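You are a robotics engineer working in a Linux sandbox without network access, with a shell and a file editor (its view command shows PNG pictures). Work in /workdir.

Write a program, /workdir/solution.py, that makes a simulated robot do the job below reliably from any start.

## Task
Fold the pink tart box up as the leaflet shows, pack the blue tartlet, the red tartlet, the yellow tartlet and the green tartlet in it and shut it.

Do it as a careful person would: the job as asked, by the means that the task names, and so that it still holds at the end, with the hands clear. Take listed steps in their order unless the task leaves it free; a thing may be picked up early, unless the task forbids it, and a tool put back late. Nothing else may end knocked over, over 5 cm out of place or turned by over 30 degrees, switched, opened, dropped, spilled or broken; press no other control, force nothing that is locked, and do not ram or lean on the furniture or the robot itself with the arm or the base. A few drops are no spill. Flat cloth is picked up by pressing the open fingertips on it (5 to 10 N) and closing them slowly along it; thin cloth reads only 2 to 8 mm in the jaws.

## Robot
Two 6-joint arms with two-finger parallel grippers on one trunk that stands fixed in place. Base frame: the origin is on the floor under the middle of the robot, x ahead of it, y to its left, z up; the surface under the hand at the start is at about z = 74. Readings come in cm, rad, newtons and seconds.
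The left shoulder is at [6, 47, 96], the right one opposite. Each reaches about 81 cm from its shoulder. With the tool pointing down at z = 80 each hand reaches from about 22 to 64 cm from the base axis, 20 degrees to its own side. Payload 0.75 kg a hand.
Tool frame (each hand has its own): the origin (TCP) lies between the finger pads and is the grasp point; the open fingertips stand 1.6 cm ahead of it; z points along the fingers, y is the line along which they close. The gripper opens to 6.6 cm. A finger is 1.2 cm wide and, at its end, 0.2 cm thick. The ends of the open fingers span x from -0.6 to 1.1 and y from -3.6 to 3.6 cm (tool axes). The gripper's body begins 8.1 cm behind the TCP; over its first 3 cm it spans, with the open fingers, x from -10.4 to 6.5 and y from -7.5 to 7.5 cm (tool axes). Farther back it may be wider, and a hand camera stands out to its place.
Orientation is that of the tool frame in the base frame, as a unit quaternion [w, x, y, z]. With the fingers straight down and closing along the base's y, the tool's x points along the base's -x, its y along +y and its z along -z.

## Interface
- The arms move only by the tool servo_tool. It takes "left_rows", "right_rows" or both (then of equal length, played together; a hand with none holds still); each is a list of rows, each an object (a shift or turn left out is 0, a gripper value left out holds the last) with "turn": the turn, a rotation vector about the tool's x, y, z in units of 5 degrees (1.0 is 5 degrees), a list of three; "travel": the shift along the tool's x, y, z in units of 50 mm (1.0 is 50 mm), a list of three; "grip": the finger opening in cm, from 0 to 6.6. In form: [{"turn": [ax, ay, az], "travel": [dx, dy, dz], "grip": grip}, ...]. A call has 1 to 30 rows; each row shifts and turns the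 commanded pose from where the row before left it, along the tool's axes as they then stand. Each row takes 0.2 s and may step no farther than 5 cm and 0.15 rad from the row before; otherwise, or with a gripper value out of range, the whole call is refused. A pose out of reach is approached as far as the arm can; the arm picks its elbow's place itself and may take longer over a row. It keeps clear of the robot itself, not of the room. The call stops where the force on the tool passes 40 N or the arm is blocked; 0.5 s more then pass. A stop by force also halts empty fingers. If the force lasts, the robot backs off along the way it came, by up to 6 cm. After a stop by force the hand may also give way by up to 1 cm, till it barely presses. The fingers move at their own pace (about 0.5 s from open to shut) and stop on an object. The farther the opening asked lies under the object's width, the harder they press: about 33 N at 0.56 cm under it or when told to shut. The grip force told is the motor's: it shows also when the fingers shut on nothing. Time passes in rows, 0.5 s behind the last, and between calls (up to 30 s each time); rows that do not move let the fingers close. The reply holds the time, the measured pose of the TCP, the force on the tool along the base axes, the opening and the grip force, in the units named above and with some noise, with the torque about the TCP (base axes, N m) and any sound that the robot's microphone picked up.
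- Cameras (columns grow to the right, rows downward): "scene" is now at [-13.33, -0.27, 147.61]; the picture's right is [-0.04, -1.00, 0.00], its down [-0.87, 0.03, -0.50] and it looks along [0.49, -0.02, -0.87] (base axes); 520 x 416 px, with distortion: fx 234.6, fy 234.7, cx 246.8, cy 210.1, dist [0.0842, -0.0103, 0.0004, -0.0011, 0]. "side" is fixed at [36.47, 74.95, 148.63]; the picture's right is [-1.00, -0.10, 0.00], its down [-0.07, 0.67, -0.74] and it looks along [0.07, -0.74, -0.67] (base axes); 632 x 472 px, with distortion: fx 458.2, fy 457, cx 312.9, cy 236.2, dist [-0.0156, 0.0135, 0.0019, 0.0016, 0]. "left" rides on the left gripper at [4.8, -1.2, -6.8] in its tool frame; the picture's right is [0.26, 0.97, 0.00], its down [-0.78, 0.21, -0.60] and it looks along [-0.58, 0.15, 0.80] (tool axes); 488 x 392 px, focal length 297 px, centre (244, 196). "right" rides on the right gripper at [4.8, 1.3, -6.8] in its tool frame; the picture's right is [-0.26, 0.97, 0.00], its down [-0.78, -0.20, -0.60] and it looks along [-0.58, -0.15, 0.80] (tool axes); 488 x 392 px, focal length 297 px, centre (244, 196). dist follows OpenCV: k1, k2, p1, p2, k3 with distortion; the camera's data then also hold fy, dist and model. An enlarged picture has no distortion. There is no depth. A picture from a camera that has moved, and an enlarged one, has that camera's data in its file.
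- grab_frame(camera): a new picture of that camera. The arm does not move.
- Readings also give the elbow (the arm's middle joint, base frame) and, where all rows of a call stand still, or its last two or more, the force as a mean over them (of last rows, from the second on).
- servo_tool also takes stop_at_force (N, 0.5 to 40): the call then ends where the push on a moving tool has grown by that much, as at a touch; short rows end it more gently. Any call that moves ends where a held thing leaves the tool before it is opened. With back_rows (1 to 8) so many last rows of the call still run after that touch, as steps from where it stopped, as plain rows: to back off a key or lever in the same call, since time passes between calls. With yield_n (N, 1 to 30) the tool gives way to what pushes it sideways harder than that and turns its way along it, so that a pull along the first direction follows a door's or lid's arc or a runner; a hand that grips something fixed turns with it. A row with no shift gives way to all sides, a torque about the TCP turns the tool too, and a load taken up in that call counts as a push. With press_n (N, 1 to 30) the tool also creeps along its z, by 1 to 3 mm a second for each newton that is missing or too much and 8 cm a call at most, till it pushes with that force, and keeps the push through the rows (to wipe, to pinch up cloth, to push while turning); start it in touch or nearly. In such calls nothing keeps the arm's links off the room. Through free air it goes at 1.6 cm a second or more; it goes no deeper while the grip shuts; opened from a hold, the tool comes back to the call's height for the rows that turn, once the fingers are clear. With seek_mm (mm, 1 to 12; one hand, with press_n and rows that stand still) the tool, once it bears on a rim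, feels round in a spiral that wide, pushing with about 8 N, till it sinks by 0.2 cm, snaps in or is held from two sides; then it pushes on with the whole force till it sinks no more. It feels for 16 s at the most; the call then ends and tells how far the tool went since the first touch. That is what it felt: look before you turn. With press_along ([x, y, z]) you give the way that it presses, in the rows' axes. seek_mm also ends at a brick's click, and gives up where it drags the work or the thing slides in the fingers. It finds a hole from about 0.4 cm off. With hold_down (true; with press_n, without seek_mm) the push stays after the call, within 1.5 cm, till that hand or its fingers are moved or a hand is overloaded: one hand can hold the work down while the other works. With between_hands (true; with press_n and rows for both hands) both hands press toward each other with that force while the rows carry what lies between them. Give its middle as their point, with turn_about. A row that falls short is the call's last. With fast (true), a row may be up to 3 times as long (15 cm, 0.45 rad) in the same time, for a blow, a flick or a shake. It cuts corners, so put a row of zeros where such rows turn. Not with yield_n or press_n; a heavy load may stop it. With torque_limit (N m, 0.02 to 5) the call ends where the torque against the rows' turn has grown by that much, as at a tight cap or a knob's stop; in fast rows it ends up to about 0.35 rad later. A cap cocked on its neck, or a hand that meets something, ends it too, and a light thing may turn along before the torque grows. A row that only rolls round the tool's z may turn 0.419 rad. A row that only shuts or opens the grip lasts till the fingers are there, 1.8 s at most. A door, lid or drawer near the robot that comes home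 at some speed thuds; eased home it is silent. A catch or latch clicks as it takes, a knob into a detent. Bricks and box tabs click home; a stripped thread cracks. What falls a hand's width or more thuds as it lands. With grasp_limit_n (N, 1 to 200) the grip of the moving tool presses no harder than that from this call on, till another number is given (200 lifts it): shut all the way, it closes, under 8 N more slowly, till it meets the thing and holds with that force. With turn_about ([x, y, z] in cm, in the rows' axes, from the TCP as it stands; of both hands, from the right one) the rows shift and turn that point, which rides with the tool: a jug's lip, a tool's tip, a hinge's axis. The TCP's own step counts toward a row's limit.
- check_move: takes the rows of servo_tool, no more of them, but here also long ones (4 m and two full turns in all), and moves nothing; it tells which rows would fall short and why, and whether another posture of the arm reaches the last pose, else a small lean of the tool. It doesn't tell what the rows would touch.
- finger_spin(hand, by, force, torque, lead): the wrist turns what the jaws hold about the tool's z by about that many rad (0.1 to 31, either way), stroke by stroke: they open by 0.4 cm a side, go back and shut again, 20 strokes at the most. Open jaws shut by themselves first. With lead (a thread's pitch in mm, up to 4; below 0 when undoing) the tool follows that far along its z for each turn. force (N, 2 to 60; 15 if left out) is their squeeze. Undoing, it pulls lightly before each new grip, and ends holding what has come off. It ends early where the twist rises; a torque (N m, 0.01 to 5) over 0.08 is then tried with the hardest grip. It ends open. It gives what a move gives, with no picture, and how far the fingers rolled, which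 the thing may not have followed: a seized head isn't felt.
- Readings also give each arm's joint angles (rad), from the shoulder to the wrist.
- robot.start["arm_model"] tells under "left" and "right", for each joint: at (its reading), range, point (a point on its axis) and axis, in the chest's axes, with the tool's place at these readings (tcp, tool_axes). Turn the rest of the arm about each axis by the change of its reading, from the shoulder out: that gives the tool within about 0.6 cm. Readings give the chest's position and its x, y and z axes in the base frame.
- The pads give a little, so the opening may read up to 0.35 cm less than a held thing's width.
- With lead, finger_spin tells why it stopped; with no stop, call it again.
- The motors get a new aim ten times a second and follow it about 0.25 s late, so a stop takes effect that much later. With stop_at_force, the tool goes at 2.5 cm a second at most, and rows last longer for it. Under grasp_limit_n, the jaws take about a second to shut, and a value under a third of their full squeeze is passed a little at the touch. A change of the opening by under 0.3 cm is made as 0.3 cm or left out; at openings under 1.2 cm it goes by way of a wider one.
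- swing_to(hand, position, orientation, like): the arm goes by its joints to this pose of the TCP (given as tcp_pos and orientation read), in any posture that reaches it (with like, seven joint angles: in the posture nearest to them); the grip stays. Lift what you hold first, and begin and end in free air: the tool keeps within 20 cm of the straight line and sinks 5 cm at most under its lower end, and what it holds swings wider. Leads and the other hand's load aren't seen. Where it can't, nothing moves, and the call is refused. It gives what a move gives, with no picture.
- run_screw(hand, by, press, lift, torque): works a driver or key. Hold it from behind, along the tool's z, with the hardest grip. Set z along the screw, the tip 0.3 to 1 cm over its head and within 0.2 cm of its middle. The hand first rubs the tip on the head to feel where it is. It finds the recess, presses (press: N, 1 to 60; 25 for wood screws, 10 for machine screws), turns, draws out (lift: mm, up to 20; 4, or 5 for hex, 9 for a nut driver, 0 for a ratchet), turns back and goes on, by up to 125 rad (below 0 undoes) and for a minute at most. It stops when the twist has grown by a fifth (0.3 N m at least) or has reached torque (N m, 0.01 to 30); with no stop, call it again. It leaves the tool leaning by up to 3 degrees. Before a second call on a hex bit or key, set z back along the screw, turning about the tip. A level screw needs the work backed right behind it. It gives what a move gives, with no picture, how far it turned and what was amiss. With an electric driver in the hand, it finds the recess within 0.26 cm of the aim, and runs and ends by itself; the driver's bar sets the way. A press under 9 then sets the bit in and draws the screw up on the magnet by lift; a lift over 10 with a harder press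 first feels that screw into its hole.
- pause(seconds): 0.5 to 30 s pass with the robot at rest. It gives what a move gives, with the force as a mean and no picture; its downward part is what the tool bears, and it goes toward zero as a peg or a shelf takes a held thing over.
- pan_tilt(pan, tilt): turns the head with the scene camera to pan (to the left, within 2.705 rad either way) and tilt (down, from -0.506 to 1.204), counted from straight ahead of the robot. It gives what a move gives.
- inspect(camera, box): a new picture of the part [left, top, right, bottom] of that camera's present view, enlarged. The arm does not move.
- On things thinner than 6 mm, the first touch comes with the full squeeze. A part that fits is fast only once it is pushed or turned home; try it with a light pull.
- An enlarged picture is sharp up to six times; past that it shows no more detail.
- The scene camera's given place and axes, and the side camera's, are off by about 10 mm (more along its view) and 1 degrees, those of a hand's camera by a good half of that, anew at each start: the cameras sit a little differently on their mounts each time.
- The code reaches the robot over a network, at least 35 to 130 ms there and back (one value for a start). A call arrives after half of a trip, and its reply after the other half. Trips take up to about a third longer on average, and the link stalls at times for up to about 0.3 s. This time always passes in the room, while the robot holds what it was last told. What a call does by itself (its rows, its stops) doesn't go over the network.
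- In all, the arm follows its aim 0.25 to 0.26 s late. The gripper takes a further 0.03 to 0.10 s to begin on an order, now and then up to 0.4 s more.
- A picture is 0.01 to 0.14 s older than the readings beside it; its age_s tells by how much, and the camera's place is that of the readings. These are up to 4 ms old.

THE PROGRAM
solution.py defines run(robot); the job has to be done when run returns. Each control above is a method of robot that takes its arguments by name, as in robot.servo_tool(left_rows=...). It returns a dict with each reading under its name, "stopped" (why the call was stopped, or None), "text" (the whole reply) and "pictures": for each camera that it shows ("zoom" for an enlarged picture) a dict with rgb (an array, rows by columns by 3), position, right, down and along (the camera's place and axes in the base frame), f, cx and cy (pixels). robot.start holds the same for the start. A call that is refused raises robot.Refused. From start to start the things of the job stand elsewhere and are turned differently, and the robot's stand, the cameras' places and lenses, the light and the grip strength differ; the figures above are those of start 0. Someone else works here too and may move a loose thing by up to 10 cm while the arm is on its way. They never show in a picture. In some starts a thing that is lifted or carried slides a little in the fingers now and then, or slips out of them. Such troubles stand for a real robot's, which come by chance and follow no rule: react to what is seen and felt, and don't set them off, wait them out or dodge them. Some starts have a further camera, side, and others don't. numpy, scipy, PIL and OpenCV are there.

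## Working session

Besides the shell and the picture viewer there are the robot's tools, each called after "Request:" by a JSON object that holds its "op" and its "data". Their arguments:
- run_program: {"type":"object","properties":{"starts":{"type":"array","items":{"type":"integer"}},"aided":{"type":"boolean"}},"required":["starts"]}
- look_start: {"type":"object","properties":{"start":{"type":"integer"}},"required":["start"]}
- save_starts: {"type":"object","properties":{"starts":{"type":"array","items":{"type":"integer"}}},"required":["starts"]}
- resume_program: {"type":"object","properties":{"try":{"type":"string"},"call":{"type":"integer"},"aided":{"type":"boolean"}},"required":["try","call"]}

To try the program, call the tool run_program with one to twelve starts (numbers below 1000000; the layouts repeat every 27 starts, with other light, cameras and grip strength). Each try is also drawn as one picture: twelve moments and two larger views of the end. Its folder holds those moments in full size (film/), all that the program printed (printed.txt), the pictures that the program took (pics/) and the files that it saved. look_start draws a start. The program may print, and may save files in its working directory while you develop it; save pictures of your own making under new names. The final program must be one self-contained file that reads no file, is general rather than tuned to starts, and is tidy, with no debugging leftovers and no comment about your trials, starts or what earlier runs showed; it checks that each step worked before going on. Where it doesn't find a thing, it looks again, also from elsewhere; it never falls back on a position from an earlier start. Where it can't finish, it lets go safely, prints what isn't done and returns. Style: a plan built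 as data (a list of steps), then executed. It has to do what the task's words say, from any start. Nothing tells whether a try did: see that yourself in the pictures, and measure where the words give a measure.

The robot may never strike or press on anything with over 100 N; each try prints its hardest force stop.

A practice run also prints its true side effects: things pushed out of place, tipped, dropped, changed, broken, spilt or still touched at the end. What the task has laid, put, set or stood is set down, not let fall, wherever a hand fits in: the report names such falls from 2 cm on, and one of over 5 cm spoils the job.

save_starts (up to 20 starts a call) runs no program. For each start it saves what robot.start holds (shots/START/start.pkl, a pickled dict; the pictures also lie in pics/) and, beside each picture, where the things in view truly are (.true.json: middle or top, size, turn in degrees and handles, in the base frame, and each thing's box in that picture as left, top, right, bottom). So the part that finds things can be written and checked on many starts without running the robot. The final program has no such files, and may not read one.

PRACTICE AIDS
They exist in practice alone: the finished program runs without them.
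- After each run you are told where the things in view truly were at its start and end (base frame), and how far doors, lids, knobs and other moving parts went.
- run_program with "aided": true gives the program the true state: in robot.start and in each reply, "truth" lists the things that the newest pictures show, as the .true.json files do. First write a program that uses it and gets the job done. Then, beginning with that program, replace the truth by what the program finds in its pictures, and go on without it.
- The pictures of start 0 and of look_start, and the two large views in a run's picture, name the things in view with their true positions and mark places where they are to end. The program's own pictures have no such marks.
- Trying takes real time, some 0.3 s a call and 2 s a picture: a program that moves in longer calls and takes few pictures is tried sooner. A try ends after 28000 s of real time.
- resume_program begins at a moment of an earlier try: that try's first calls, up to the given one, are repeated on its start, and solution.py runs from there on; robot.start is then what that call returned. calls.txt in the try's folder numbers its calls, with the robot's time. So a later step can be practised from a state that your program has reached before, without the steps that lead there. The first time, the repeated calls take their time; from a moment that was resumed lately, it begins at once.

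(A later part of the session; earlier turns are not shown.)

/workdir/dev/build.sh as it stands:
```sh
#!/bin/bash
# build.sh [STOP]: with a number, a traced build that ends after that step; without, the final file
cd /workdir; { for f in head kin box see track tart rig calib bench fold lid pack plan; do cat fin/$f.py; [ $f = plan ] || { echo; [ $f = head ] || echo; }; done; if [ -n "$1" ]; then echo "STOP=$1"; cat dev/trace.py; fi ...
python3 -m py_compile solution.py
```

```bash
cd /workdir && cat fin/rig.py fin/pack.py
```

```text
TIP = 1.6
OPEN = 6.6


class Failed(Exception):
    """A step that cannot be carried out."""


def delta(x):
    return frame(rot(x[3:]), x[:3])


def blend(A, B, t):
    return frame(A[:3, :3] @ rot(rotvec(A[:3, :3].T @ B[:3, :3]) * t), A[:3, 3] + (B[:3, 3] - A[:3, 3]) * t)


def shifted(T, v):
    return frame(T[:3, :3], T[:3, 3] + v)


class Goal:
    """Where a hand is to be: a pose or joint angles, the finger opening, the force it exerts, and the tool's point that counts."""

    def __init__(self, at=None, grip=None, push=(0, 0, 0), tip=(0, 0, TIP)):
        self.at, self.grip, self.push, self.tip = at, grip, np.array(push, float), np.array(tip, float)


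class Arm:
    """One arm: its aim, the slack of its joints, and the errors of its readings."""
    SLACK = np.array([0.003, 0.019, 0.010, 0.004, 0.006, 0.003])
    SAG = np.array([0, -0.007, 0.001, 0, -0.003, 0])
    STIFF = np.array([43.0, 200.0, 210.0, 78.0, 37.0, 10.0])

    def __init__(self, hand, reply):
        self.hand, self.kin = hand, Kinematics(hand)
        self.offset = np.zeros(6)
        self.camera, self.mount = inv(read_pose(reply, hand)) @ camera_frame(reply["pictures"][hand]), np.eye(4)
        self.learnt = np.zeros((2, 6))
        self.grip = reply[hand + "_gripper_width"]
        self.read(reply)
        self.command = self.kin.fk(self.q)
        self.restart()

    def read(self, reply):
        joints = read_joints(reply, self.hand)
        fine = self.kin.ik(read_pose(reply, self.hand), joints)
        self.q = fine if fine is not None and np.abs(fine - joints).max() < 0.01 else joints
        self.force = np.array(reply[self.hand + "_wrist_force"], float)
        self.width = reply[self.hand + "_gripper_width"]

    def restart(self):
        self.aim, self.way, self.push = self.q.copy(), np.zeros(6), np.zeros(3)

    def point(self):
        return self.aim, self.grip, self.push

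    def pose(self):
        return self.kin.fk(self.q + self.offset)

    def goal(self):
        return self.kin.fk(self.aim + self.offset)

    def solve(self, T):
        """Joint angles that put the tool truly at T with the wrist bent downward, or None."""
        q = self.kin.ik(T)
        if q is None:
            return None
        q = q - self.offset
        return q if np.all(q > self.kin.LOW + [.05, .05, .3, .05, 1.93, .05]) and np.all(q < self.kin.HIGH - 0.05) else None

    def learn(self):
        """Corrects the slack of the joints that have come to rest in free air."""
        miss = self.aim - self.q
        for side, way in enumerate((-1, 1)):
            self.learnt[side] = np.clip(self.learnt[side] + np.where(self.way * way > 0.9, miss, 0), -0.018, 0.018)
        self.way = np.where(np.abs(miss) > 0.001, np.sign(miss), self.way)

    def lead(self, q, grip, push):
        """The joint command for an aim: led by the slack the way that each joint moves, and by its give under the push."""
        self.way = np.clip(self.way + 12 * (q - self.aim) / self.SLACK, -1, 1)
        self.aim, self.grip, self.push = q, grip, push
        slack = self.way * self.SLACK + (self.learnt[0] * (1 - self.way) + self.learnt[1] * (1 + self.way)) / 2
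        return self.kin.fk(q + self.SAG + slack + self.kin.jacobian(q)[:3].T @ push / 100 / self.STIFF)

    def parts(self, command):
        step = inv(self.command) @ command
        return int(max(np.linalg.norm(step[:3, 3]) / 4.8, np.linalg.norm(rotvec(step[:3, :3])) / 0.145)) + 1

    def rows(self, command, parts):
        rows, begin = [], self.command
        for i in range(1, parts + 1):
            pose = blend(begin, command, i / parts)
            step, self.command = inv(self.command) @ pose, pose
            rows.append({"travel": (step[:3, 3] / 5).tolist(), "turn": (np.degrees(rotvec(step[:3, :3])) / 5).tolist(),
                         "grip": float(np.clip(self.grip, 0, OPEN))})
        return rows


class Rig:
    """Both arms, moved in true poses of the base frame, and the cameras."""

    def __init__(self, robot):
        self.robot, self.heard = robot, ""
        self.arm = {hand: Arm(hand, robot.start) for hand in SIDE}
        self.scene, self.scene_mount = robot.start["pictures"]["scene"], np.eye(4)

    def listen(self, reply):
        self.heard += " ".join(line for line in reply["text"].split("\n") if line.startswith("heard"))
        return reply

    def take(self, reply):
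        for arm in self.arm.values():
            arm.read(reply)
        return self.listen(reply)

    def wait(self, seconds):
        self.take(self.robot.pause(seconds=seconds))

    def eye(self, picture):
        """The true frame of the camera that took a picture."""
        if "hand" not in picture:
            return picture["told"] @ self.scene_mount
        arm = self.arm[picture["hand"]]
        return arm.kin.fk(picture["q"] + arm.offset) @ arm.camera @ arm.mount

    def hand_picture(self, hand):
        arm = self.arm[hand]
        picture = dict(self.robot.grab_frame(camera=hand)["pictures"][hand], hand=hand)
        q = arm.kin.ik(camera_frame(picture) @ inv(arm.camera), arm.q)
        picture["q"] = q if q is not None and np.abs(q - arm.q).max() < 0.02 else arm.q
        return dict(picture, frame=self.eye(picture))

    def scene_picture(self, points):
        """An enlarged picture from the head that takes in some points."""
        uv = project(self.scene, inv(camera_frame(self.scene)), points)[0]
        size = np.array(self.scene["rgb"].shape[1::-1])
        half = np.minimum((np.ptp(uv, axis=0) * 1.06 / size).max(), 1) * size / 2
        middle = np.clip((uv.min(0) + uv.max(0)) / 2, half, size - half)
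        part = np.r_[middle - half, middle + half].astype(int).tolist()
        picture = dict(self.listen(self.robot.inspect(camera="scene", box=part))["pictures"]["zoom"])
        picture["told"] = camera_frame(picture)
        return dict(picture, frame=self.eye(picture))

    def turn_head(self, pan, tilt):
        self.take(self.robot.pan_tilt(pan=pan, tilt=tilt))
        self.scene = self.robot.grab_frame(camera="scene")["pictures"]["scene"]

    def regain(self, hand):
        """Makes the place where a hand has got to its commanded pose, so that this is known again."""
        now = self.take(self.robot.pause(seconds=0.5))
        with suppress(self.robot.Refused):
            self.take(self.robot.swing_to(hand=hand, position=now[hand + "_tcp_pos"], orientation=now[hand + "_orientation"],
                                          like=now[hand + "_joint angles"]))
        self.arm[hand].command = read_pose(now, hand)

    def play(self, paths, resumes=2, **options):
        """Runs one list of (joints, grip, push) for each hand, all of one length.
        Takes the move up again where it was only interrupted."""
        rows, due = {hand: [] for hand in paths}, []
        for k, points in enumerate(zip(*paths.values())):
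            commands = {hand: self.arm[hand].lead(*point) for hand, point in zip(paths, points)}
            parts = max(self.arm[hand].parts(command) for hand, command in commands.items())
            due += [k] * parts
            for hand, command in commands.items():
                rows[hand] += self.arm[hand].rows(command, parts)
        for i in range(0, len(due), 30):
            reply = self.take(self.robot.servo_tool(**{hand + "_rows": rows[hand][i:i + 30] for hand in rows}, **options))
            stop, short = reply["stopped"], re.search(r"out of reach.*", reply["text"])
            if stop:
                for arm in self.arm.values():
                    arm.command = arm.kin.fk(arm.q)
                slipped = re.search(r"row (\d+).*held thing left", stop)
                row = i + int(slipped[1]) - 1 if slipped else None
            elif short:
                for hand in paths:
                    self.regain(hand)
                row = min(i + 30, len(due)) - 1 if all(float(cm) < 1 for cm in re.findall(r"short by ([\d.]+) cm", short[0])) else None
            else:
                continue
            if row is None or not resumes:
                for hand in SIDE if stop else paths:
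                    self.arm[hand].restart()
                raise Failed(f"a move was cut short: {stop or short[0]}")
            rest = {hand: path[due[row]:] for hand, path in paths.items()}
            idle = {hand: [arm.point()] * (due[-1] + 1 - due[row]) for hand, arm in self.arm.items()}
            return self.play({**idle, **rest}, resumes - 1, **options)

    def run(self, stages, speed=2.0, joints=False, rows=1, **options):
        """Goes through stages {hand: goal}, on straight lines or by the joints, each in so many rows at least."""
        hands = [hand for hand in SIDE if any(hand in stage for stage in stages)]
        paths = {hand: [self.arm[hand].point()] for hand in hands}
        for stage in stages:
            n = rows
            while True:
                legs = {hand: self.leg(hand, paths[hand][-1], stage.get(hand), n, joints) for hand in hands}
                need = max(self.strain(hand, [paths[hand][-1]] + legs[hand], speed) for hand in hands)
                if need <= 1.001:
                    break
                n = max(n + 1, int(n * need))
                if n > 150:
                    raise Failed("a move passes a singular posture")
            for hand in hands:
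                paths[hand] += legs[hand]
        self.play({hand: path[1:] for hand, path in paths.items()}, **options)

    def leg(self, hand, begin, goal, n, joints):
        arm, (q, grip, push) = self.arm[hand], begin
        if goal is None:
            return [begin] * n
        target, end_grip = q if goal.at is None else goal.at, grip if goal.grip is None else goal.grip
        start, points = arm.kin.fk(q + arm.offset), []
        end = target if target.ndim == 1 else arm.solve(target) if joints else None
        for i in range(1, n + 1):
            q = begin[0] + (end - begin[0]) * i / n if end is not None else arm.solve(blend(start, target, i / n))
            if q is None:
                raise Failed(f"the {hand} arm does not reach {np.round(target[:3, 3])}")
            points.append((q, grip + (end_grip - grip) * i / n, push + (goal.push - push) * i / n))
        return points

    def strain(self, hand, path, speed):
        """The longest step of a path, as a share of what a row may do."""
        poses = [self.arm[hand].kin.fk(q) for q, _, _ in path]
        steps = [inv(a) @ b for a, b in zip(poses, poses[1:])]
        return max(max(np.linalg.norm(s[:3, 3]) for s in steps) / speed, max(np.linalg.norm(rotvec(s[:3, :3])) for s in steps) / 0.1,
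                   np.abs(np.diff([q for q, _, _ in path], axis=0)).max() / 0.2)

    def settle(self, hand):
        """Works off what is left between aim and reading, for a hand in free air."""
        arm = self.arm[hand]
        for within in (0.2, 0.25, 0.3, 0.38):
            if np.linalg.norm(arm.pose()[:3, 3] - arm.goal()[:3, 3]) < within:
                return
            arm.learn()
            self.play({hand: [arm.point()]})
SLOTS = [(-3.1, -2.0), (3.1, -2.0), (-3.1, 4.3), (3.1, 4.3)]
FINGERS = np.array([(a * (0.55 + wide * t), b * (0.01 + y + thick * t), TIP - 5.4 * t) for t in np.linspace(0, 1.2, 16)
                    for a in (-1, 0, 1) for b in (-1, 1) for wide, y, thick in ((1.75, 0, 0.52), (1.2, 0.1, 1.5), (0.6, 0.2, 2.5))])
WALLS = cKDTree(np.concatenate([np.linspace(a, b, 60) * (s, 1) for s in (-1, 1) for a, b in (
    ((8.16, -8.16), (8.16, 7.82)), ((0, -7.5), (8.16, -7.5)), ((0, -8.16), (8.16, -8.16)), ((2.3, 7.82), (8.16, 7.82)),
    ((7.5, 14.5), (7.5, 28.5)), ((0, 29.16), (7.2, 29.16)))]))
Carry = namedtuple("Carry", "score hand lean pick place target")


def viewing(bench, point, distance):
    """The hands that can hold their camera a distance from a point, the nearer first, each with its steepest such pose."""
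    for hand in sorted(SIDE, key=lambda hand: -point[1] * SIDE[hand]):
        arm, goals = bench.arm[hand], []
        for lean, swerve in product((-20, -10, 0, 10, 20), (0, 30, -30)):
            T = frame(outreach(arm, point, lean, swerve=swerve))
            goals.append(Goal(shifted(T, point - apply(T @ arm.camera, [0, 0, distance])), OPEN))
        goals = [goal for goal in goals if goal.at[2, 3] > TABLE + 9 and bench.leeway(hand, [goal]).min() > 0.5]
        if goals:
            yield hand, goals[0]


def hand_views(bench, points, distance):
    """Pictures of some points from the hands' cameras, one after the other."""
    for point in points:
        for hand, goal in viewing(bench, np.array(point, float), distance):
            bench.travel(hand, goal)
            picture = bench.rig.hand_picture(hand)
            bench.park(hand)
            yield picture


def find_tartlets(bench):
    """Finds all tartlets anew, with the hands' cameras too where the head's does not show one.
    One that fell may show only its crust."""
    def take(picture, colours):
        for colour in sorted(colours, key=lambda colour: colour in bench.fallen):
            score, foot = spot_tartlet(picture, glazed(picture, colour))
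            if score < 0.3 and colour in bench.fallen:
                others = [p for other, p in bench.tartlets.items() if other != colour]
                score, foot = spot_tartlet(picture, glazed(picture, colour) | crusty(picture), others)
            if score > 0.3:
                bench.tartlets[colour] = foot
        return [colour for colour in GLAZE if colour not in bench.tartlets]
    bench.park(*SIDE)
    bench.tartlets = {}
    overview = bench.rig.scene_picture(TABLE_VIEW)
    take(overview, GLAZE)
    missing = take(bench.look(), [colour for colour in GLAZE if colour not in bench.tartlets or in_box(bench, colour)])
    views = hand_views(bench, [(x, y, TABLE) for x, y in ((42, 0), (34, 32), (34, -32), (56, 28), (56, -28))], 36)
    while missing:
        picture = next(views, None)
        if picture is None:
            raise Failed(f"the {missing[0]} tartlet is not to be seen")
        missing = take(picture, missing)
    return overview


def in_box(bench, colour):
    x, y, _ = apply(inv(bench.B), bench.tartlets[colour])
    return bench.locked and abs(x) < 6 and abs(y) < 6


def off_blank(box, point):
    return -cv2.pointPolygonTest(OUTLINE.astype("f4"), apply(inv(box.frame), point)[:2].tolist(), True)


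def off_work(bench, point):
    """How far a tartlet at a point keeps off the way that the blank is dragged and the room that the hands need round it."""
    if bench.locked:
        return off_blank(bench.box, point) - 5
    return min([off_blank(box, point) - 3.8 for box in bench.way_to(FAR)]
               + [off_blank(bench.wanted(spot), point) - 5.8 for spot in (FAR, NEAR, NEAR_WING)])


def finger_room(bench, goal, tartlets):
    """How far the fingers keep off the open box's walls and off some tartlets."""
    points = apply(goal.at, FINGERS + np.sign(FINGERS * Y) * goal.grip / 2)
    local = apply(inv(bench.B), points)
    body = np.interp(points[:, 2] - TABLE, [2.0, 3.2, 3.3], [2.7, 1.0, -9])
    return min([WALLS.query(local[local[:, 2] < 6.1, :2])[0].min() + 0.2 if bench.locked else 9.0]
               + [(np.linalg.norm(points[:, :2] - p[:2], axis=1) - body).min() for p in tartlets])


def grasp(arm, foot, turn, lean, grip):
    """The fingertips on either side of a tartlet's wall; turn counts from the way that the arm reaches out."""
    R = outreach(arm, foot, lean, swerve=turn)
    return Goal(frame(R, foot + UP * (0.6 + abs(lean) / 120) - R[:, 2] * (TIP - 0.15)), grip)


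def best_grasp(bench, hand, foot, lean, grip, others):
    """The score and turn of the grasp that has the most room."""
    options = []
    for turn in range(-160, 161, 10):
        goal = grasp(bench.arm[hand], foot, turn, lean, grip)
        room = min(bench.leeway(hand, [goal, raised(goal, 8)]).min(), 1.0)
        options.append((min(room, finger_room(bench, goal, others) / 0.7 if room > 0 else 0) - abs(turn) / 1500, turn))
    return max(options)


def clearance(bench, start, end, t):
    """How high a tartlet has to be carried a share t of its way: over the other tartlets, and over the box's walls near those."""
    near = apply(inv(bench.B), [start + (end - start) * u for u in (max(t - 0.1, 0), min(t + 0.1, 1))])[:, :2]
    return 7.0 if bench.locked and (WALLS.query(near)[0].min() < 6 or np.abs(near).max(1).min() < 8) else 3.6


def carrying(bench, foot, plan, t):
    point = foot + (plan.target - foot) * t + UP * clearance(bench, foot, plan.target, t)
    return grasp(bench.arm[plan.hand], point, plan.pick + (plan.place - plan.pick) * t, plan.lean, 0.0)


def plan_carry(bench, colour, targets):
    """The best way to take a tartlet to one of some targets, given for each hand as (point, bonus); None if there is none.
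    Ways in which it has been missed before count for less."""
    foot, others = bench.tartlets[colour], [p for other, p in bench.tartlets.items() if other != colour]
    options = []
    for hand, lean in product(SIDE, (0, 10, -10, 20, -20, 30, -30, 40)):
        a, pick = best_grasp(bench, hand, foot, lean, OPEN, others)
        cost = abs(lean) / 500 + 0.15 * bench.missed.count((colour, hand, lean))
        for point, bonus in targets[hand] if a > 0 else []:
            b, place = best_grasp(bench, hand, point, lean, 5.8, others)
            plan = Carry(min(a, b) + bonus - cost, hand, lean, pick, place, point)
            if b > 0 and bench.leeway(hand, [carrying(bench, foot, plan, t) for t in np.linspace(0, 1, 11)]).min() > 0:
                options.append(plan)
    return max(options, key=lambda plan: plan.score, default=None)


def free_slots(bench, colour):
    """Places in the box that are left for a tartlet, eased away from the others; each hand prefers the two farther from it."""
    others = [apply(inv(bench.B), p)[:2] for other, p in bench.tartlets.items() if other != colour]
    targets = {hand: [] for hand in SIDE}
    for slot in np.array(SLOTS):
        if all(np.linalg.norm(slot - p) > 4 for p in others):
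            for p in others * 3:
                slot = np.clip(slot + unit(slot - p) * max(6.1 - np.linalg.norm(slot - p), 0), (-4.2, -2.5), (4.2, 4.6))
            for hand, sign in ((bench.back, -1), (bench.front, 1)):
                targets[hand].append((apply(bench.B, [*slot, CARD]), 0.25 * (sign * (slot[1] - 1) > 0)))
    return targets


def free_spots(bench, colour, overview):
    """Bare places on the table for a tartlet, near where it stands and out of the work's way."""
    foot, others = bench.tartlets[colour], [p for other, p in bench.tartlets.items() if other != colour]
    spots = [p for p in bare_spots(overview)
             if off_work(bench, p) > 1.5 and bench.off_leaflet([p])[0] > 8 and all(np.linalg.norm(p - o) > 8.5 for o in others)]
    targets = {}
    for hand, arm in bench.arm.items():
        costs = [np.linalg.norm(p - foot) / 100 + max(np.linalg.norm((p - arm.kin.shoulder)[:2]) - 46, 0) / 10 for p in spots]
        targets[hand] = [(spots[i], -costs[i]) for i in np.argsort(costs)[:12:4]]
    return targets


def sight_tartlet(bench, hand, colour, near, within):
    """Where the hand's camera shows a tartlet's foot, which has to be near a point."""
    picture = bench.rig.hand_picture(hand)
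    score, rough = spot_tartlet(picture, glazed(picture, colour))
    foot, share = fit_tartlet(picture, colour, rough + UP * (near[2] - TABLE))
    foot = np.r_[(foot if share > 0.6 else rough)[:2], near[2]]
    if score < 0.25 or np.linalg.norm(foot - near) > within:
        raise Failed(f"the {colour} tartlet is no longer where it was")
    return foot


def close_on(bench, hand, colour, goal):
    """Goes down round a tartlet and grips it lightly. It counts as fallen till it has been set down."""
    bench.fallen.add(colour)
    bench.run(hand, [goal], 0.8)
    bench.rig.settle(hand)
    bench.run(hand, [Goal(grip=0.0)], rows=8, grasp_limit_n=5)
    if not 4.7 < bench.arm[hand].width < 5.7:
        raise Failed(f"the {colour} tartlet is not between the fingers")


def take_tartlet(bench, colour, plan):
    """Takes a tartlet lightly by its wall; gives the place where it stood."""
    hand, arm = plan.hand, bench.arm[plan.hand]
    foot = bench.tartlets[colour] + UP * CARD * in_box(bench, colour)
    take = grasp(arm, foot, plan.pick, plan.lean, OPEN)
    back = -(take.at @ arm.camera)[:3, 2]
    sights = [Goal(shifted(take.at, back * far + UP * max(4.5 - back[2] * far, 0)), OPEN) for far in (6, 4, 2, 0)]
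    bench.hover(hand, bench.choose(hand, lambda sight: [sight, raised(sight, 6)], sights), 0.0, 12.0, settle=False)
    foot = sight_tartlet(bench, hand, colour, foot, 2.5)
    take = grasp(arm, foot, plan.pick, plan.lean, OPEN)
    bench.run(hand, [raised(take, 3.3)])
    bench.rig.settle(hand)
    sight_tartlet(bench, hand, colour, foot, 0.8)
    close_on(bench, hand, colour, take)
    return foot


def set_down(bench, plan):
    hand = plan.hand
    put = grasp(bench.arm[hand], plan.target + UP * 0.1, plan.place, plan.lean, 0.0)
    bench.run(hand, [raised(put, 3)], 1.2)
    bench.rig.settle(hand)
    bench.run(hand, [put], 0.5)
    bench.run(hand, [Goal(grip=5.85)] * 3)
    bench.run(hand, [Goal(shifted(put.at, UP * 8))], 1.5, grasp_limit_n=200)
    bench.park(hand)


def carry_tartlet(bench, colour, plan):
    """Carries a tartlet to the plan's target and sets it down; back where it stood if something goes wrong on the way."""
    hand, arm, box = plan.hand, bench.arm[plan.hand], bench.B
    bench.missed.append((colour, hand, plan.lean))
    foot = take_tartlet(bench, colour, plan)
    try:
        for shares, speed in (([0], 1.0), ((0.1, 0.2, 0.3, 0.4, 0.5), 1.6), ((0.6, 0.7, 0.8, 0.9, 1), 1.6)):
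            bench.run(hand, [carrying(bench, foot, plan, t) for t in shares], speed, joints=shares[0] > 0)
            if arm.width < 4.5:
                raise Failed(f"the {colour} tartlet has slipped from the fingers")
        if plan.target[2] > TABLE:
            bench.look()
            plan = plan._replace(target=apply(bench.B @ inv(box), plan.target))
            bench.run(hand, [carrying(bench, foot, plan, 1)], 1.2)
    except Failed:
        if arm.width > 4.5:
            bench.rise(hand, height=9.5)
            bench.run(hand, [grasp(arm, foot + UP * 7, plan.pick, plan.lean, 0.0)], 1.6, joints=True)
            set_down(bench, plan._replace(target=foot, place=plan.pick))
        raise
    set_down(bench, plan)
    bench.fallen.discard(colour)
    bench.missed.pop()


def turning(bench, middle, tilt, by, option):
    """The path on which a hand takes a tilted tartlet across its wall, turns it by an angle, and sets it on a spot."""
    hand, sign, lean, pick, place, spot = option
    end, path = spot + UP * (resting(tilt - by) + 0.15), []
    for t, up in [(0, 0)] + [(t, 1) for t in np.linspace(0, 1, 7)] + [(1, 0)]:
        point = middle + (end - middle) * t
        point[2] = TABLE + 2.5 + clearance(bench, middle, end, t) if up else point[2]
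        R = outreach(bench.arm[hand], point, lean + sign * by * t, swerve=pick + (place - pick) * t)
        path.append(Goal(frame(R, point - R[:, 2] * (TIP - 0.6)), OPEN))
    return path


def turn_over(bench, colour, overview, middle, tilt, facing):
    """Turns a tilted tartlet so far that it settles on its base, or on its rim if it lay upside down."""
    others, by = [p for other, p in bench.tartlets.items() if other != colour], min(tilt - 20, 85)
    spots, options = free_spots(bench, colour, overview), []

    def room(option, part):
        path = turning(bench, middle, tilt, by, option)[part]
        return min(bench.leeway(option[0], path).min(), finger_room(bench, path[0], others) / 0.7, 1.0)
    for hand, sign, lean in product(SIDE, (1, -1), range(-40, 51, 10)):
        way = middle - bench.arm[hand].kin.shoulder
        across = np.degrees(wrap(np.radians(facing + 90 - 90 * sign) - np.arctan2(way[1], way[0])))
        picks = range(-150, 151, 30) if tilt == 180 else [across]
        pick = max(picks, key=lambda pick: room((hand, sign, lean, pick, pick, middle), slice(2)))
        if -40 <= lean + sign * by <= 50 and room((hand, sign, lean, pick, pick, middle), slice(2)) > 0:
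            options += [(hand, sign, lean, pick, pick + more, spot) for more in range(-90, 91, 30) for spot, _ in spots[hand]]
    option = max(options, key=lambda option: room(option, slice(None)) - abs(option[4] - option[3]) / 900, default=None)
    if option is None or room(option, slice(None)) < 0:
        raise Failed(f"there is no way to stand the {colour} tartlet up")
    hand, path = option[0], turning(bench, middle, tilt, by, option)
    bench.hover(hand, path[0], 4.5, 14.0)
    close_on(bench, hand, colour, path[0])
    bench.run(hand, [Goal(goal.at) for goal in path[1:-1]] + [Goal(shifted(path[-1].at, UP * 2))], 1.2, joints=True)
    bench.rig.settle(hand)
    bench.run(hand, [Goal(path[-1].at)], 0.5)
    bench.run(hand, [path[-1]] * 4 + [raised(path[-1], 6)], 1.2, grasp_limit_n=200)
    bench.park(hand)


def stand_up(bench, colour):
    """Finds the tartlets; looks closely at one that has fallen, and turns it till it stands upright."""
    for _ in range(4):
        overview = find_tartlets(bench)
        if colour not in bench.fallen:
            return overview
        foot = bench.tartlets[colour] + UP * CARD * in_box(bench, colour)
        fits = (fit_posture(picture, colour, foot) for picture in hand_views(bench, [foot + UP * 2], 22))
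        _, middle, tilt, facing = next((fit for fit in fits if fit[0] > 0.25), (None,) * 4)
        if tilt == 0:
            return overview
        if tilt:
            turn_over(bench, colour, overview, middle, tilt, facing)
    raise Failed(f"the {colour} tartlet does not stand upright")


def set_aside(bench, colour):
    plan = plan_carry(bench, colour, free_spots(bench, colour, stand_up(bench, colour)))
    if plan is None:
        raise Failed(f"there is no way to move the {colour} tartlet")
    carry_tartlet(bench, colour, plan)


def in_the_way(bench):
    """The tartlets that stand where the box is to be folded, and those that have fallen."""
    find_tartlets(bench)
    return [colour for colour, foot in bench.tartlets.items() if off_work(bench, foot) < 0 or colour in bench.fallen]


def clear_table(bench):
    for colour in in_the_way(bench):
        set_aside(bench, colour)


def pack(bench, colour):
    """Packs a tartlet, by way of a nearer place on the table where one grasp does not serve for both ends."""
    stand_up(bench, colour)
    plan = plan_carry(bench, colour, free_slots(bench, colour))
    if plan is None or plan.score < 0.4:
        set_aside(bench, colour)
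        find_tartlets(bench)
        plan = plan_carry(bench, colour, free_slots(bench, colour))
    if plan is None:
        raise Failed(f"there is no way to pack the {colour} tartlet")
    carry_tartlet(bench, colour, plan)


def is_packed(bench, colour):
    """Whether a tartlet has been set down in the box and is seen there, clear of where the flap comes down."""
    find_tartlets(bench)
    return colour not in bench.fallen and in_box(bench, colour) and apply(inv(bench.B), bench.tartlets[colour])[1] > -3.3
```

```bash
cd /workdir && dev/build.sh && python3 dev/lint.py; wc -l solution.py; grep -n "raise_back\|\.flat\b\|\.panel\b\|STOP" solution.py; cp solution.py keep/solution067.py; cp -r fin keep/fin067
```

```text
1937 lines; longest 136 ; over 140: 0 ; over 150: 0
1936 solution.py
```

Request:
{"op": "run_program", "data": {"starts": [1010,1011,1012,1013,1014,1015,1016,1017,1018,1019,1020,1021]}}

```text
start 1010: the program ran to its end; ended at 1112 s after 553 calls; force stops 0; side effects: none; picture: runs/067_start1010/film.png
truly, at the start (base frame, cm): pink tart box middle [47.2, 17.1, 74.1], turned 161.0 degrees; blue tartlet middle [29.3, 31.7, 75.4], turned -124.0 degrees; pink tart box inside top [47.2, 17.0, 74.3], turned 161.0 degrees; red tartlet middle [44.9, 44.8, 75.4], turned -9.0 degrees; yellow tartlet middle [58.2, -16.6, 75.4], turned 174.0 degrees; green tartlet middle [51.4, -36.4, 75.4], turned 173.0 degrees; pink tart box lid middle [40.3, -3.2, 74.1], turned to 0.0 degrees (shut 90.0, open 0.0); pink tart box right lid wing middle [30.8, -0.3, 74.1], turned to 0.0 degrees (shut 90.0, open 0.0); pink tart box lid flap middle [37.0, -12.7, 74.1], turned to 0.0 degrees (shut 90.0, open 0.0); pink tart box left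 lid wing middle [49.5, -6.7, 74.1], turned to 0.0 degrees (shut 90.0, open 0.0); pink tart box back wall middle [43.7, 6.7, 74.1], turned to -0.0 degrees (shut 90.0, open 0.0); pink tart box right back ear middle [33.3, 10.5, 74.1], turned to 0.0 degrees (shut 90.0, open 0.0); pink tart box right front ear middle [40.3, 30.9, 74.1], turned to -0.0 degrees (shut 90.0, open 0.0); pink tart box right side middle [36.8, 20.7, 74.1], turned to -0.0 degrees (shut 90.0, open 0.0); pink tart box left back ear middle [54.2, 3.4, 74.1], turned to 0.0 degrees (shut 90.0, open 0.0); pink tart box front wall middle [50.8, 27.6, 74.1], turned to -0.0 degrees (shut 90.0, open 0.0)
truly, at the end (base frame, cm): pink tart box middle [39.5, 4.2, 74.1], turned -179.0 degrees; blue tartlet middle [42.6, 0.0, 75.7], turned 155.0 degrees; pink tart box inside top [39.5, 4.0, 74.3], turned -179.0 degrees; red tartlet middle [36.1, -0.1, 75.7], turned 35.0 degrees; yellow tartlet middle [42.3, 6.1, 75.7], turned 158.0 degrees; green tartlet middle [35.7, 6.0, 75.7], turned -89.0 degrees; pink tart box wall top middle [39.3, 12.0, 79.8], turned to 93.0 degrees (shut 90.0, open 0.0); pink tart box right front ear middle [34.1, 11.9, 77.0], turned to 89.6 degrees (shut 90.0, open 0.0); pink tart box front wall middle [39.3, 12.4, 77.0], turned to 89.5 degrees (shut 90.0, open 0.0); pink tart box inner wall middle [39.3, 11.6, 77.0], turned to 86.2 degrees (shut 90.0, open 0.0); pink tart box lid flap middle [39.3, 11.2, 76.8], turned to 85.3 degrees (shut 90.0, open 0.0); pink tart box left front ear middle [44.5, 12.1, 77.0], turned to 89.6 degrees (shut 90.0, open 0.0); pink tart box lid middle [39.5, 3.5, 79.5], turned to 94.5 degrees (shut 90.0, open 0.0); pink tart box right back ear middle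 [34.4, -3.8, 77.0], turned to 90.0 degrees (shut 90.0, open 0.0); pink tart box right side middle [31.3, 4.0, 77.0], turned to 90.3 degrees (shut 90.0, open 0.0); pink tart box right lid wing middle [31.8, 3.5, 77.3], turned to 91.1 degrees (shut 90.0, open 0.0)
truly, parts that move: pink tart box lid turns from 90 (shut) to 0 (open) degrees: 0 at the start, -0.4 to 94.5 on the way, 94.5 at the end; pink tart box right lid wing turns from 90 (shut) to 0 (open) degrees: 0 at the start, 0 to 162.5 on the way, 91.1 at the end; pink tart box lid flap turns from 90 (shut) to 0 (open) degrees: 0 at the start, 0 to 137.9 on the way, 85.3 at the end; pink tart box left lid wing turns from 90 (shut) to 0 (open) degrees: 0 at the start, 0 to 168.2 on the way, 98.9 at the end; pink tart box back wall turns from 90 (shut) to 0 (open) degrees: -0 at the start, -0.5 to 90.5 on the way, 88 at the end; pink tart box right back ear turns from 90 (shut) to 0 (open) degrees: 0 at the start, -56.5 to 156 on the way, 90 at the end; pink tart box right front ear turns from 90 (shut) to 0 (open) degrees: -0 at the start, -56.6 to 153.2 on the way, 89.6 at the end; pink tart box right side turns from 90 (shut) to 0 (open) degrees: -0 at the start, -0 to 154.3 on the way, 90.3 at the end
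The box is folded, packed and shut.

start 1011: the program ran to its end; ended at 1118 s after 527 calls; force stops 0; side effects: none; picture: runs/067_start1011/film.png
truly, at the start (base frame, cm): pink tart box middle [38.2, -4.5, 74.1], turned -29.0 degrees; blue tartlet middle [52.0, 34.9, 75.4], turned 134.0 degrees; pink tart box inside top [38.2, -4.3, 74.3], turned -29.0 degrees; red tartlet middle [39.0, 41.4, 75.4], turned 83.0 degrees; yellow tartlet middle [47.5, -36.9, 75.4], turned 42.0 degrees; green tartlet middle [37.8, -32.9, 75.4], turned 172.0 degrees; pink tart box front wall middle [32.8, -14.1, 74.1], turned to -0.0 degrees (shut 90.0, open 0.0); pink tart box wall top middle [31.2, -16.9, 74.1], turned to -0.0 degrees (shut 90.0, open 0.0); pink tart box inner wall middle [29.7, -19.6, 74.1], turned to -0.0 degrees (shut 90.0, open 0.0); pink tart box left front ear middle [23.3, -8.5, 74.1], turned to -0.0 degrees (shut 90.0, open 0.0); pink tart box right front ear middle [42.5, -19.2, 74.1], turned to -0.0 degrees (shut 90.0, open 0.0); pink tart box left side middle [28.5, 0.9, 74.1], turned to -0.0 degrees (shut 90.0, open 0.0); pink tart box right side middle [47.8, -9.8, 74.1], turned to -0.0 degrees (shut 90.0, open 0.0); pink tart box left back ear middle [33.8, 10.3, 74.1], turned to 0.0 degrees (shut 90.0, open 0.0); pink tart box back wall middle [43.5, 5.2, 74.1], turned to -0.0 degrees (shut 90.0, open 0.0); pink tart box left lid wing middle [40.2, 19.5, 74.1], turned to 0.0 degrees (shut 90.0, open 0.0)
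truly, at the end (base frame, cm): pink tart box middle [41.7, -5.9, 74.1], turned -4.0 degrees; blue tartlet middle [44.6, -8.0, 75.7], turned 77.0 degrees; pink tart box inside top [41.7, -5.8, 74.3], turned -4.0 degrees; red tartlet middle [38.3, -7.5, 75.7], turned 37.0 degrees; yellow tartlet middle [45.4, -2.4, 75.7], turned 74.0 degrees; green tartlet middle [38.3, -1.8, 75.7], turned -77.0 degrees; pink tart box wall top middle [41.2, -13.8, 79.8], turned to 93.2 degrees (shut 90.0, open 0.0); pink tart box left front ear middle [36.0, -13.4, 77.0], turned to 89.6 degrees (shut 90.0, open 0.0); pink tart box front wall middle [41.1, -14.1, 77.0], turned to 89.5 degrees (shut 90.0, open 0.0); pink tart box inner wall middle [41.2, -13.4, 77.0], turned to 86.1 degrees (shut 90.0, open 0.0); pink tart box lid flap middle [41.2, -12.9, 76.8], turned to 85.3 degrees (shut 90.0, open 0.0); pink tart box right front ear middle [46.4, -14.1, 77.0], turned to 89.6 degrees (shut 90.0, open 0.0); pink tart box left side middle [33.5, -5.4, 77.0], turned to 89.8 degrees (shut 90.0, open 0.0); pink tart box lid middle [41.7, -5.2, 79.5], turned to 94.5 degrees (shut 90.0, open 0.0); pink tart box left lid wing middle [34.0, -5.0, 77.3], turned to 88.2 degrees (shut 90.0, open 0.0)
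truly, parts that move: pink tart box front wall turns from 90 (shut) to 0 (open) degrees: -0 at the start, -0.2 to 90.6 on the way, 89.5 at the end; pink tart box wall top turns from 90 (shut) to 0 (open) degrees: -0 at the start, -0 to 94.1 on the way, 93.2 at the end; pink tart box inner wall turns from 90 (shut) to 0 (open) degrees: -0 at the start, -0 to 135.6 on the way, 86.1 at the end; pink tart box left front ear turns from 90 (shut) to 0 (open) degrees: -0 at the start, -46.1 to 156.4 on the way, 89.6 at the end; pink tart box right front ear turns from 90 (shut) to 0 (open) degrees: -0 at the start, -66.2 to 158 on the way, 89.6 at the end; pink tart box left side turns from 90 (shut) to 0 (open) degrees: -0 at the start, -0 to 151.4 on the way, 89.8 at the end; pink tart box right side turns from 90 (shut) to 0 (open) degrees: -0 at the start, -0 to 157.4 on the way, 89.9 at the end; pink tart box left back ear turns from 90 (shut) to 0 (open) degrees: 0 at the start, -46.1 to 153.4 on the way, 89.6 at the end
The box is folded, packed and shut.

start 1012: the program ran to its end; ended at 1242 s after 627 calls; force stops 0; side effects: none; picture: runs/067_start1012/film.png
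truly, at the start (base frame, cm): pink tart box middle [46.7, 6.4, 74.1], turned 16.0 degrees; blue tartlet middle [60.2, 31.0, 75.4], turned -148.0 degrees; pink tart box inside top [46.6, 6.6, 74.3], turned 16.0 degrees; red tartlet middle [58.4, 42.4, 75.4], turned -92.0 degrees; yellow tartlet middle [46.5, -28.2, 75.4], turned 152.0 degrees; green tartlet middle [59.5, -26.5, 75.4], turned -55.0 degrees; pink tart box left front ear middle [39.2, -7.0, 74.1], turned to -0.0 degrees (shut 90.0, open 0.0); pink tart box left lid wing middle [31.1, 24.6, 74.1], turned to 0.0 degrees (shut 90.0, open 0.0); pink tart box lid middle [40.7, 27.1, 74.1], turned to 0.0 degrees (shut 90.0, open 0.0); pink tart box left side middle [36.1, 3.3, 74.1], turned to -0.0 degrees (shut 90.0, open 0.0); pink tart box left back ear middle [33.1, 13.7, 74.1], turned to 0.0 degrees (shut 90.0, open 0.0); pink tart box back wall middle [43.6, 17.0, 74.1], turned to -0.0 degrees (shut 90.0, open 0.0); pink tart box wall top middle [50.7, -7.2, 74.1], turned to -0.0 degrees (shut 90.0, open 0.0); pink tart box inner wall middle [51.6, -10.3, 74.1], turned to -0.0 degrees (shut 90.0, open 0.0); pink tart box front wall middle [49.8, -4.2, 74.1], turned to -0.0 degrees (shut 90.0, open 0.0); pink tart box lid flap middle [37.8, 36.7, 74.1], turned to 0.0 degrees (shut 90.0, open 0.0)
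truly, at the end (base frame, cm): pink tart box middle [40.3, -3.2, 74.1], turned 3.0 degrees; blue tartlet middle [37.2, -5.0, 75.7], turned -153.0 degrees; pink tart box inside top [40.3, -3.0, 74.3], turned 3.0 degrees; red tartlet middle [43.6, -4.8, 75.7], turned -132.0 degrees; yellow tartlet middle [36.8, 0.9, 75.7], turned -100.0 degrees; green tartlet middle [43.3, 1.6, 75.7], turned -25.0 degrees; pink tart box wall top middle [40.7, -11.0, 79.8], turned to 92.5 degrees (shut 90.0, open 0.0); pink tart box left front ear middle [35.5, -11.3, 77.0], turned to 89.6 degrees (shut 90.0, open 0.0); pink tart box front wall middle [40.7, -11.4, 77.0], turned to 89.5 degrees (shut 90.0, open 0.0); pink tart box inner wall middle [40.7, -10.7, 77.0], turned to 86.7 degrees (shut 90.0, open 0.0); pink tart box lid flap middle [40.7, -10.2, 76.9], turned to 85.9 degrees (shut 90.0, open 0.0); pink tart box right front ear middle [45.9, -10.8, 77.0], turned to 89.6 degrees (shut 90.0, open 0.0); pink tart box back wall middle [40.0, 5.1, 77.0], turned to 87.9 degrees (shut 90.0, open 0.0); pink tart box left back ear middle [34.8, 4.4, 77.0], turned to 90.0 degrees (shut 90.0, open 0.0); pink tart box left side middle [32.2, -3.6, 77.0], turned to 89.7 degrees (shut 90.0, open 0.0); pink tart box left lid wing middle [32.6, -3.1, 77.4], turned to 89.5 degrees (shut 90.0, open 0.0)
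truly, parts that move: pink tart box left front ear turns from 90 (shut) to 0 (open) degrees: -0 at the start, -56.6 to 155.3 on the way, 89.6 at the end; pink tart box left lid wing turns from 90 (shut) to 0 (open) degrees: 0 at the start, 0 to 168.3 on the way, 89.5 at the end; pink tart box lid turns from 90 (shut) to 0 (open) degrees: 0 at the start, -0.4 to 94.5 on the way, 94 at the end; pink tart box left side turns from 90 (shut) to 0 (open) degrees: -0 at the start, -0 to 154.3 on the way, 89.7 at the end; pink tart box left back ear turns from 90 (shut) to 0 (open) degrees: 0 at the start, -56.5 to 154.1 on the way, 90 at the end; pink tart box back wall turns from 90 (shut) to 0 (open) degrees: -0 at the start, -0.7 to 90.5 on the way, 87.9 at the end; pink tart box wall top turns from 90 (shut) to 0 (open) degrees: -0 at the start, -0 to 94.1 on the way, 92.5 at the end; pink tart box inner wall turns from 90 (shut) to 0 (open) degrees: -0 at the start, -0 to 137 on the way, 86.7 at the end
The box is folded, packed and shut.

start 1013: the program ran to its end; ended at 1294 s after 624 calls; force stops 0; side effects: none; picture: runs/067_start1013/film.png
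truly, at the start (base frame, cm): pink tart box middle [45.1, -3.2, 74.1], turned 16.0 degrees; blue tartlet middle [64.8, 41.1, 75.4], turned -27.0 degrees; pink tart box inside top [45.1, -3.0, 74.3], turned 16.0 degrees; red tartlet middle [42.1, 43.0, 75.4], turned 133.0 degrees; yellow tartlet middle [69.7, -20.2, 75.4], turned -169.0 degrees; green tartlet middle [54.8, -30.5, 75.4], turned 51.0 degrees; pink tart box lid flap middle [36.5, 27.2, 74.1], turned to 0.0 degrees (shut 90.0, open 0.0); pink tart box right lid wing middle [48.7, 20.5, 74.1], turned to 0.0 degrees (shut 90.0, open 0.0); pink tart box lid middle [39.3, 17.5, 74.1], turned to 0.0 degrees (shut 90.0, open 0.0); pink tart box left front ear middle [37.5, -16.6, 74.1], turned to -0.0 degrees (shut 90.0, open 0.0); pink tart box left side middle [34.5, -6.2, 74.1], turned to -0.0 degrees (shut 90.0, open 0.0); pink tart box left lid wing middle [29.6, 15.1, 74.1], turned to 0.0 degrees (shut 90.0, open 0.0); pink tart box front wall middle [48.1, -13.8, 74.1], turned to -0.0 degrees (shut 90.0, open 0.0); pink tart box wall top middle [49.0, -16.9, 74.1], turned to -0.0 degrees (shut 90.0, open 0.0); pink tart box back wall middle [42.1, 7.4, 74.1], turned to -0.0 degrees (shut 90.0, open 0.0); pink tart box right back ear middle [52.8, 10.1, 74.1], turned to 0.0 degrees (shut 90.0, open 0.0)
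truly, at the end (base frame, cm): pink tart box middle [39.9, -3.4, 74.1], turned 3.0 degrees; blue tartlet middle [43.1, -5.1, 75.7], turned -76.0 degrees; pink tart box inside top [39.9, -3.3, 74.3], turned 3.0 degrees; red tartlet middle [36.6, -5.4, 75.7], turned 121.0 degrees; yellow tartlet middle [43.1, 0.9, 75.7], turned -136.0 degrees; green tartlet middle [36.7, 0.8, 75.7], turned 163.0 degrees; pink tart box wall top middle [40.3, -11.3, 79.8], turned to 93.5 degrees (shut 90.0, open 0.0); pink tart box left front ear middle [35.1, -11.5, 77.0], turned to 89.6 degrees (shut 90.0, open 0.0); pink tart box front wall middle [40.3, -11.6, 77.0], turned to 89.5 degrees (shut 90.0, open 0.0); pink tart box inner wall middle [40.3, -10.9, 77.0], turned to 85.8 degrees (shut 90.0, open 0.0); pink tart box lid flap middle [40.3, -10.4, 77.1], turned to 86.6 degrees (shut 90.0, open 0.0); pink tart box right front ear middle [45.5, -11.0, 77.0], turned to 89.6 degrees (shut 90.0, open 0.0); pink tart box back wall middle [39.5, 4.8, 77.0], turned to 87.9 degrees (shut 90.0, open 0.0); pink tart box left back ear middle [34.3, 4.1, 77.0], turned to 90.0 degrees (shut 90.0, open 0.0); pink tart box left side middle [31.7, -3.9, 77.0], turned to 89.8 degrees (shut 90.0, open 0.0); pink tart box left lid wing middle [32.1, -3.4, 77.5], turned to 89.0 degrees (shut 90.0, open 0.0)
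truly, parts that move: pink tart box lid flap turns from 90 (shut) to 0 (open) degrees: 0 at the start, 0 to 127.3 on the way, 86.6 at the end; pink tart box right lid wing turns from 90 (shut) to 0 (open) degrees: 0 at the start, 0 to 172 on the way, 99.2 at the end; pink tart box lid turns from 90 (shut) to 0 (open) degrees: 0 at the start, -0.3 to 94.2 on the way, 93.3 at the end; pink tart box left front ear turns from 90 (shut) to 0 (open) degrees: -0 at the start, -62 to 155.8 on the way, 89.6 at the end; pink tart box left side turns from 90 (shut) to 0 (open) degrees: -0 at the start, -0 to 155.8 on the way, 89.8 at the end; pink tart box left lid wing turns from 90 (shut) to 0 (open) degrees: 0 at the start, 0 to 172 on the way, 89 at the end; pink tart box front wall turns from 90 (shut) to 0 (open) degrees: -0 at the start, -0.2 to 90.6 on the way, 89.5 at the end; pink tart box wall top turns from 90 (shut) to 0 (open) degrees: -0 at the start, -2.1 to 94.5 on the way, 93.5 at the end
The box is folded, packed and shut.

start 1014: the program ran to its end; ended at 1077 s after 550 calls; force stops 0; side effects: none; picture: runs/067_start1014/film.png
truly, at the start (base frame, cm): pink tart box middle [40.9, 0.9, 74.1], turned -10.0 degrees; blue tartlet middle [69.7, 37.1, 75.4], turned 45.0 degrees; pink tart box inside top [40.9, 1.0, 74.3], turned -10.0 degrees; red tartlet middle [35.9, 36.3, 75.4], turned -31.0 degrees; yellow tartlet middle [41.1, -30.5, 75.4], turned 0.0 degrees; green tartlet middle [64.8, -31.1, 75.4], turned 0.0 degrees; pink tart box front wall middle [38.9, -10.0, 74.1], turned to -0.0 degrees (shut 90.0, open 0.0); pink tart box wall top middle [38.3, -13.1, 74.1], turned to -0.0 degrees (shut 90.0, open 0.0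); pink tart box left front ear middle [28.1, -7.7, 74.1], turned to -0.0 degrees (shut 90.0, open 0.0); pink tart box inner wall middle [37.7, -16.2, 74.1], turned to -0.0 degrees (shut 90.0, open 0.0); pink tart box left back ear middle [32.0, 13.4, 74.1], turned to 0.0 degrees (shut 90.0, open 0.0); pink tart box left side middle [30.1, 2.9, 74.1], turned to -0.0 degrees (shut 90.0, open 0.0); pink tart box back wall middle [42.9, 11.7, 74.1], turned to -0.0 degrees (shut 90.0, open 0.0); pink tart box right front ear middle [49.8, -11.7, 74.1], turned to -0.0 degrees (shut 90.0, open 0.0); pink tart box left lid wing middle [35.1, 24.2, 74.1], turned to 0.0 degrees (shut 90.0, open 0.0); pink tart box lid middle [44.8, 22.0, 74.1], turned to 0.0 degrees (shut 90.0, open 0.0)
truly, at the end (base frame, cm): pink tart box middle [40.1, -3.5, 74.1], turned 3.0 degrees; blue tartlet middle [37.1, -5.7, 75.7], turned -35.0 degrees; pink tart box inside top [40.1, -3.3, 74.3], turned 3.0 degrees; red tartlet middle [43.2, -5.0, 75.7], turned 157.0 degrees; yellow tartlet middle [36.6, 0.6, 75.7], turned 102.0 degrees; green tartlet middle [42.9, 1.0, 75.7], turned 38.0 degrees; pink tart box wall top middle [40.5, -11.3, 79.8], turned to 92.3 degrees (shut 90.0, open 0.0); pink tart box left front ear middle [35.3, -11.6, 77.0], turned to 89.6 degrees (shut 90.0, open 0.0); pink tart box front wall middle [40.5, -11.7, 77.0], turned to 89.5 degrees (shut 90.0, open 0.0); pink tart box inner wall middle [40.5, -10.9, 77.0], turned to 87.0 degrees (shut 90.0, open 0.0); pink tart box lid flap middle [40.5, -10.5, 76.9], turned to 85.6 degrees (shut 90.0, open 0.0); pink tart box right front ear middle [45.7, -11.0, 77.0], turned to 89.6 degrees (shut 90.0, open 0.0); pink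 tart box left side middle [31.9, -3.9, 77.0], turned to 89.7 degrees (shut 90.0, open 0.0); pink tart box left lid wing middle [32.4, -3.4, 77.3], turned to 89.9 degrees (shut 90.0, open 0.0); pink tart box lid middle [40.1, -2.8, 79.5], turned to 94.3 degrees (shut 90.0, open 0.0); pink tart box left back ear middle [34.5, 4.1, 77.0], turned to 89.5 degrees (shut 90.0, open 0.0)
truly, parts that move: pink tart box front wall turns from 90 (shut) to 0 (open) degrees: -0 at the start, -0.1 to 90.5 on the way, 89.5 at the end; pink tart box wall top turns from 90 (shut) to 0 (open) degrees: -0 at the start, -0 to 93.9 on the way, 92.3 at the end; pink tart box left front ear turns from 90 (shut) to 0 (open) degrees: -0 at the start, -57 to 154.3 on the way, 89.6 at the end; pink tart box inner wall turns from 90 (shut) to 0 (open) degrees: -0 at the start, -0 to 131.9 on the way, 87 at the end; pink tart box left back ear turns from 90 (shut) to 0 (open) degrees: 0 at the start, -57 to 165 on the way, 89.5 at the end; pink tart box left side turns from 90 (shut) to 0 (open) degrees: -0 at the start, -0 to 154.5 on the way, 89.7 at the end; pink tart box back wall turns from 90 (shut) to 0 (open) degrees: -0 at the start, -0.5 to 90.5 on the way, 88 at the end; pink tart box right front ear turns from 90 (shut) to 0 (open) degrees: -0 at the start, -70.2 to 155.7 on the way, 89.6 at the end
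The box is folded, packed and shut.

start 1015: the program ran to its end; ended at 1160 s after 571 calls; force stops 0; side effects: none; picture: runs/067_start1015/film.png
truly, at the start (base frame, cm): pink tart box middle [35.0, -8.8, 74.1], turned -34.0 degrees; blue tartlet middle [31.5, 23.4, 75.4], turned -21.0 degrees; pink tart box inside top [35.1, -8.6, 74.3], turned -34.0 degrees; red tartlet middle [48.0, 38.8, 75.4], turned -50.0 degrees; yellow tartlet middle [34.0, -40.5, 75.4], turned -60.0 degrees; green tartlet middle [44.6, -42.2, 75.4], turned 45.0 degrees; pink tart box right front ear middle [38.1, -23.9, 74.1], turned to -0.0 degrees (shut 90.0, open 0.0); pink tart box wall top middle [27.1, -20.6, 74.1], turned to -0.0 degrees (shut 90.0, open 0.0); pink tart box inner wall middle [25.3, -23.2, 74.1], turned to -0.0 degrees (shut 90.0, open 0.0); pink tart box front wall middle [28.9, -17.9, 74.1], turned to -0.0 degrees (shut 90.0, open 0.0); pink tart box right side middle [44.2, -15.0, 74.1], turned to -0.0 degrees (shut 90.0, open 0.0); pink tart box left back ear middle [31.9, 6.3, 74.1], turned to 0.0 degrees (shut 90.0, open 0.0); pink tart box left side middle [25.9, -2.6, 74.1], turned to -0.0 degrees (shut 90.0, open 0.0); pink tart box left front ear middle [19.9, -11.5, 74.1], turned to -0.0 degrees (shut 90.0, open 0.0); pink tart box right back ear middle [50.2, -6.0, 74.1], turned to 0.0 degrees (shut 90.0, open 0.0); pink tart box back wall middle [41.2, 0.4, 74.1], turned to -0.0 degrees (shut 90.0, open 0.0)
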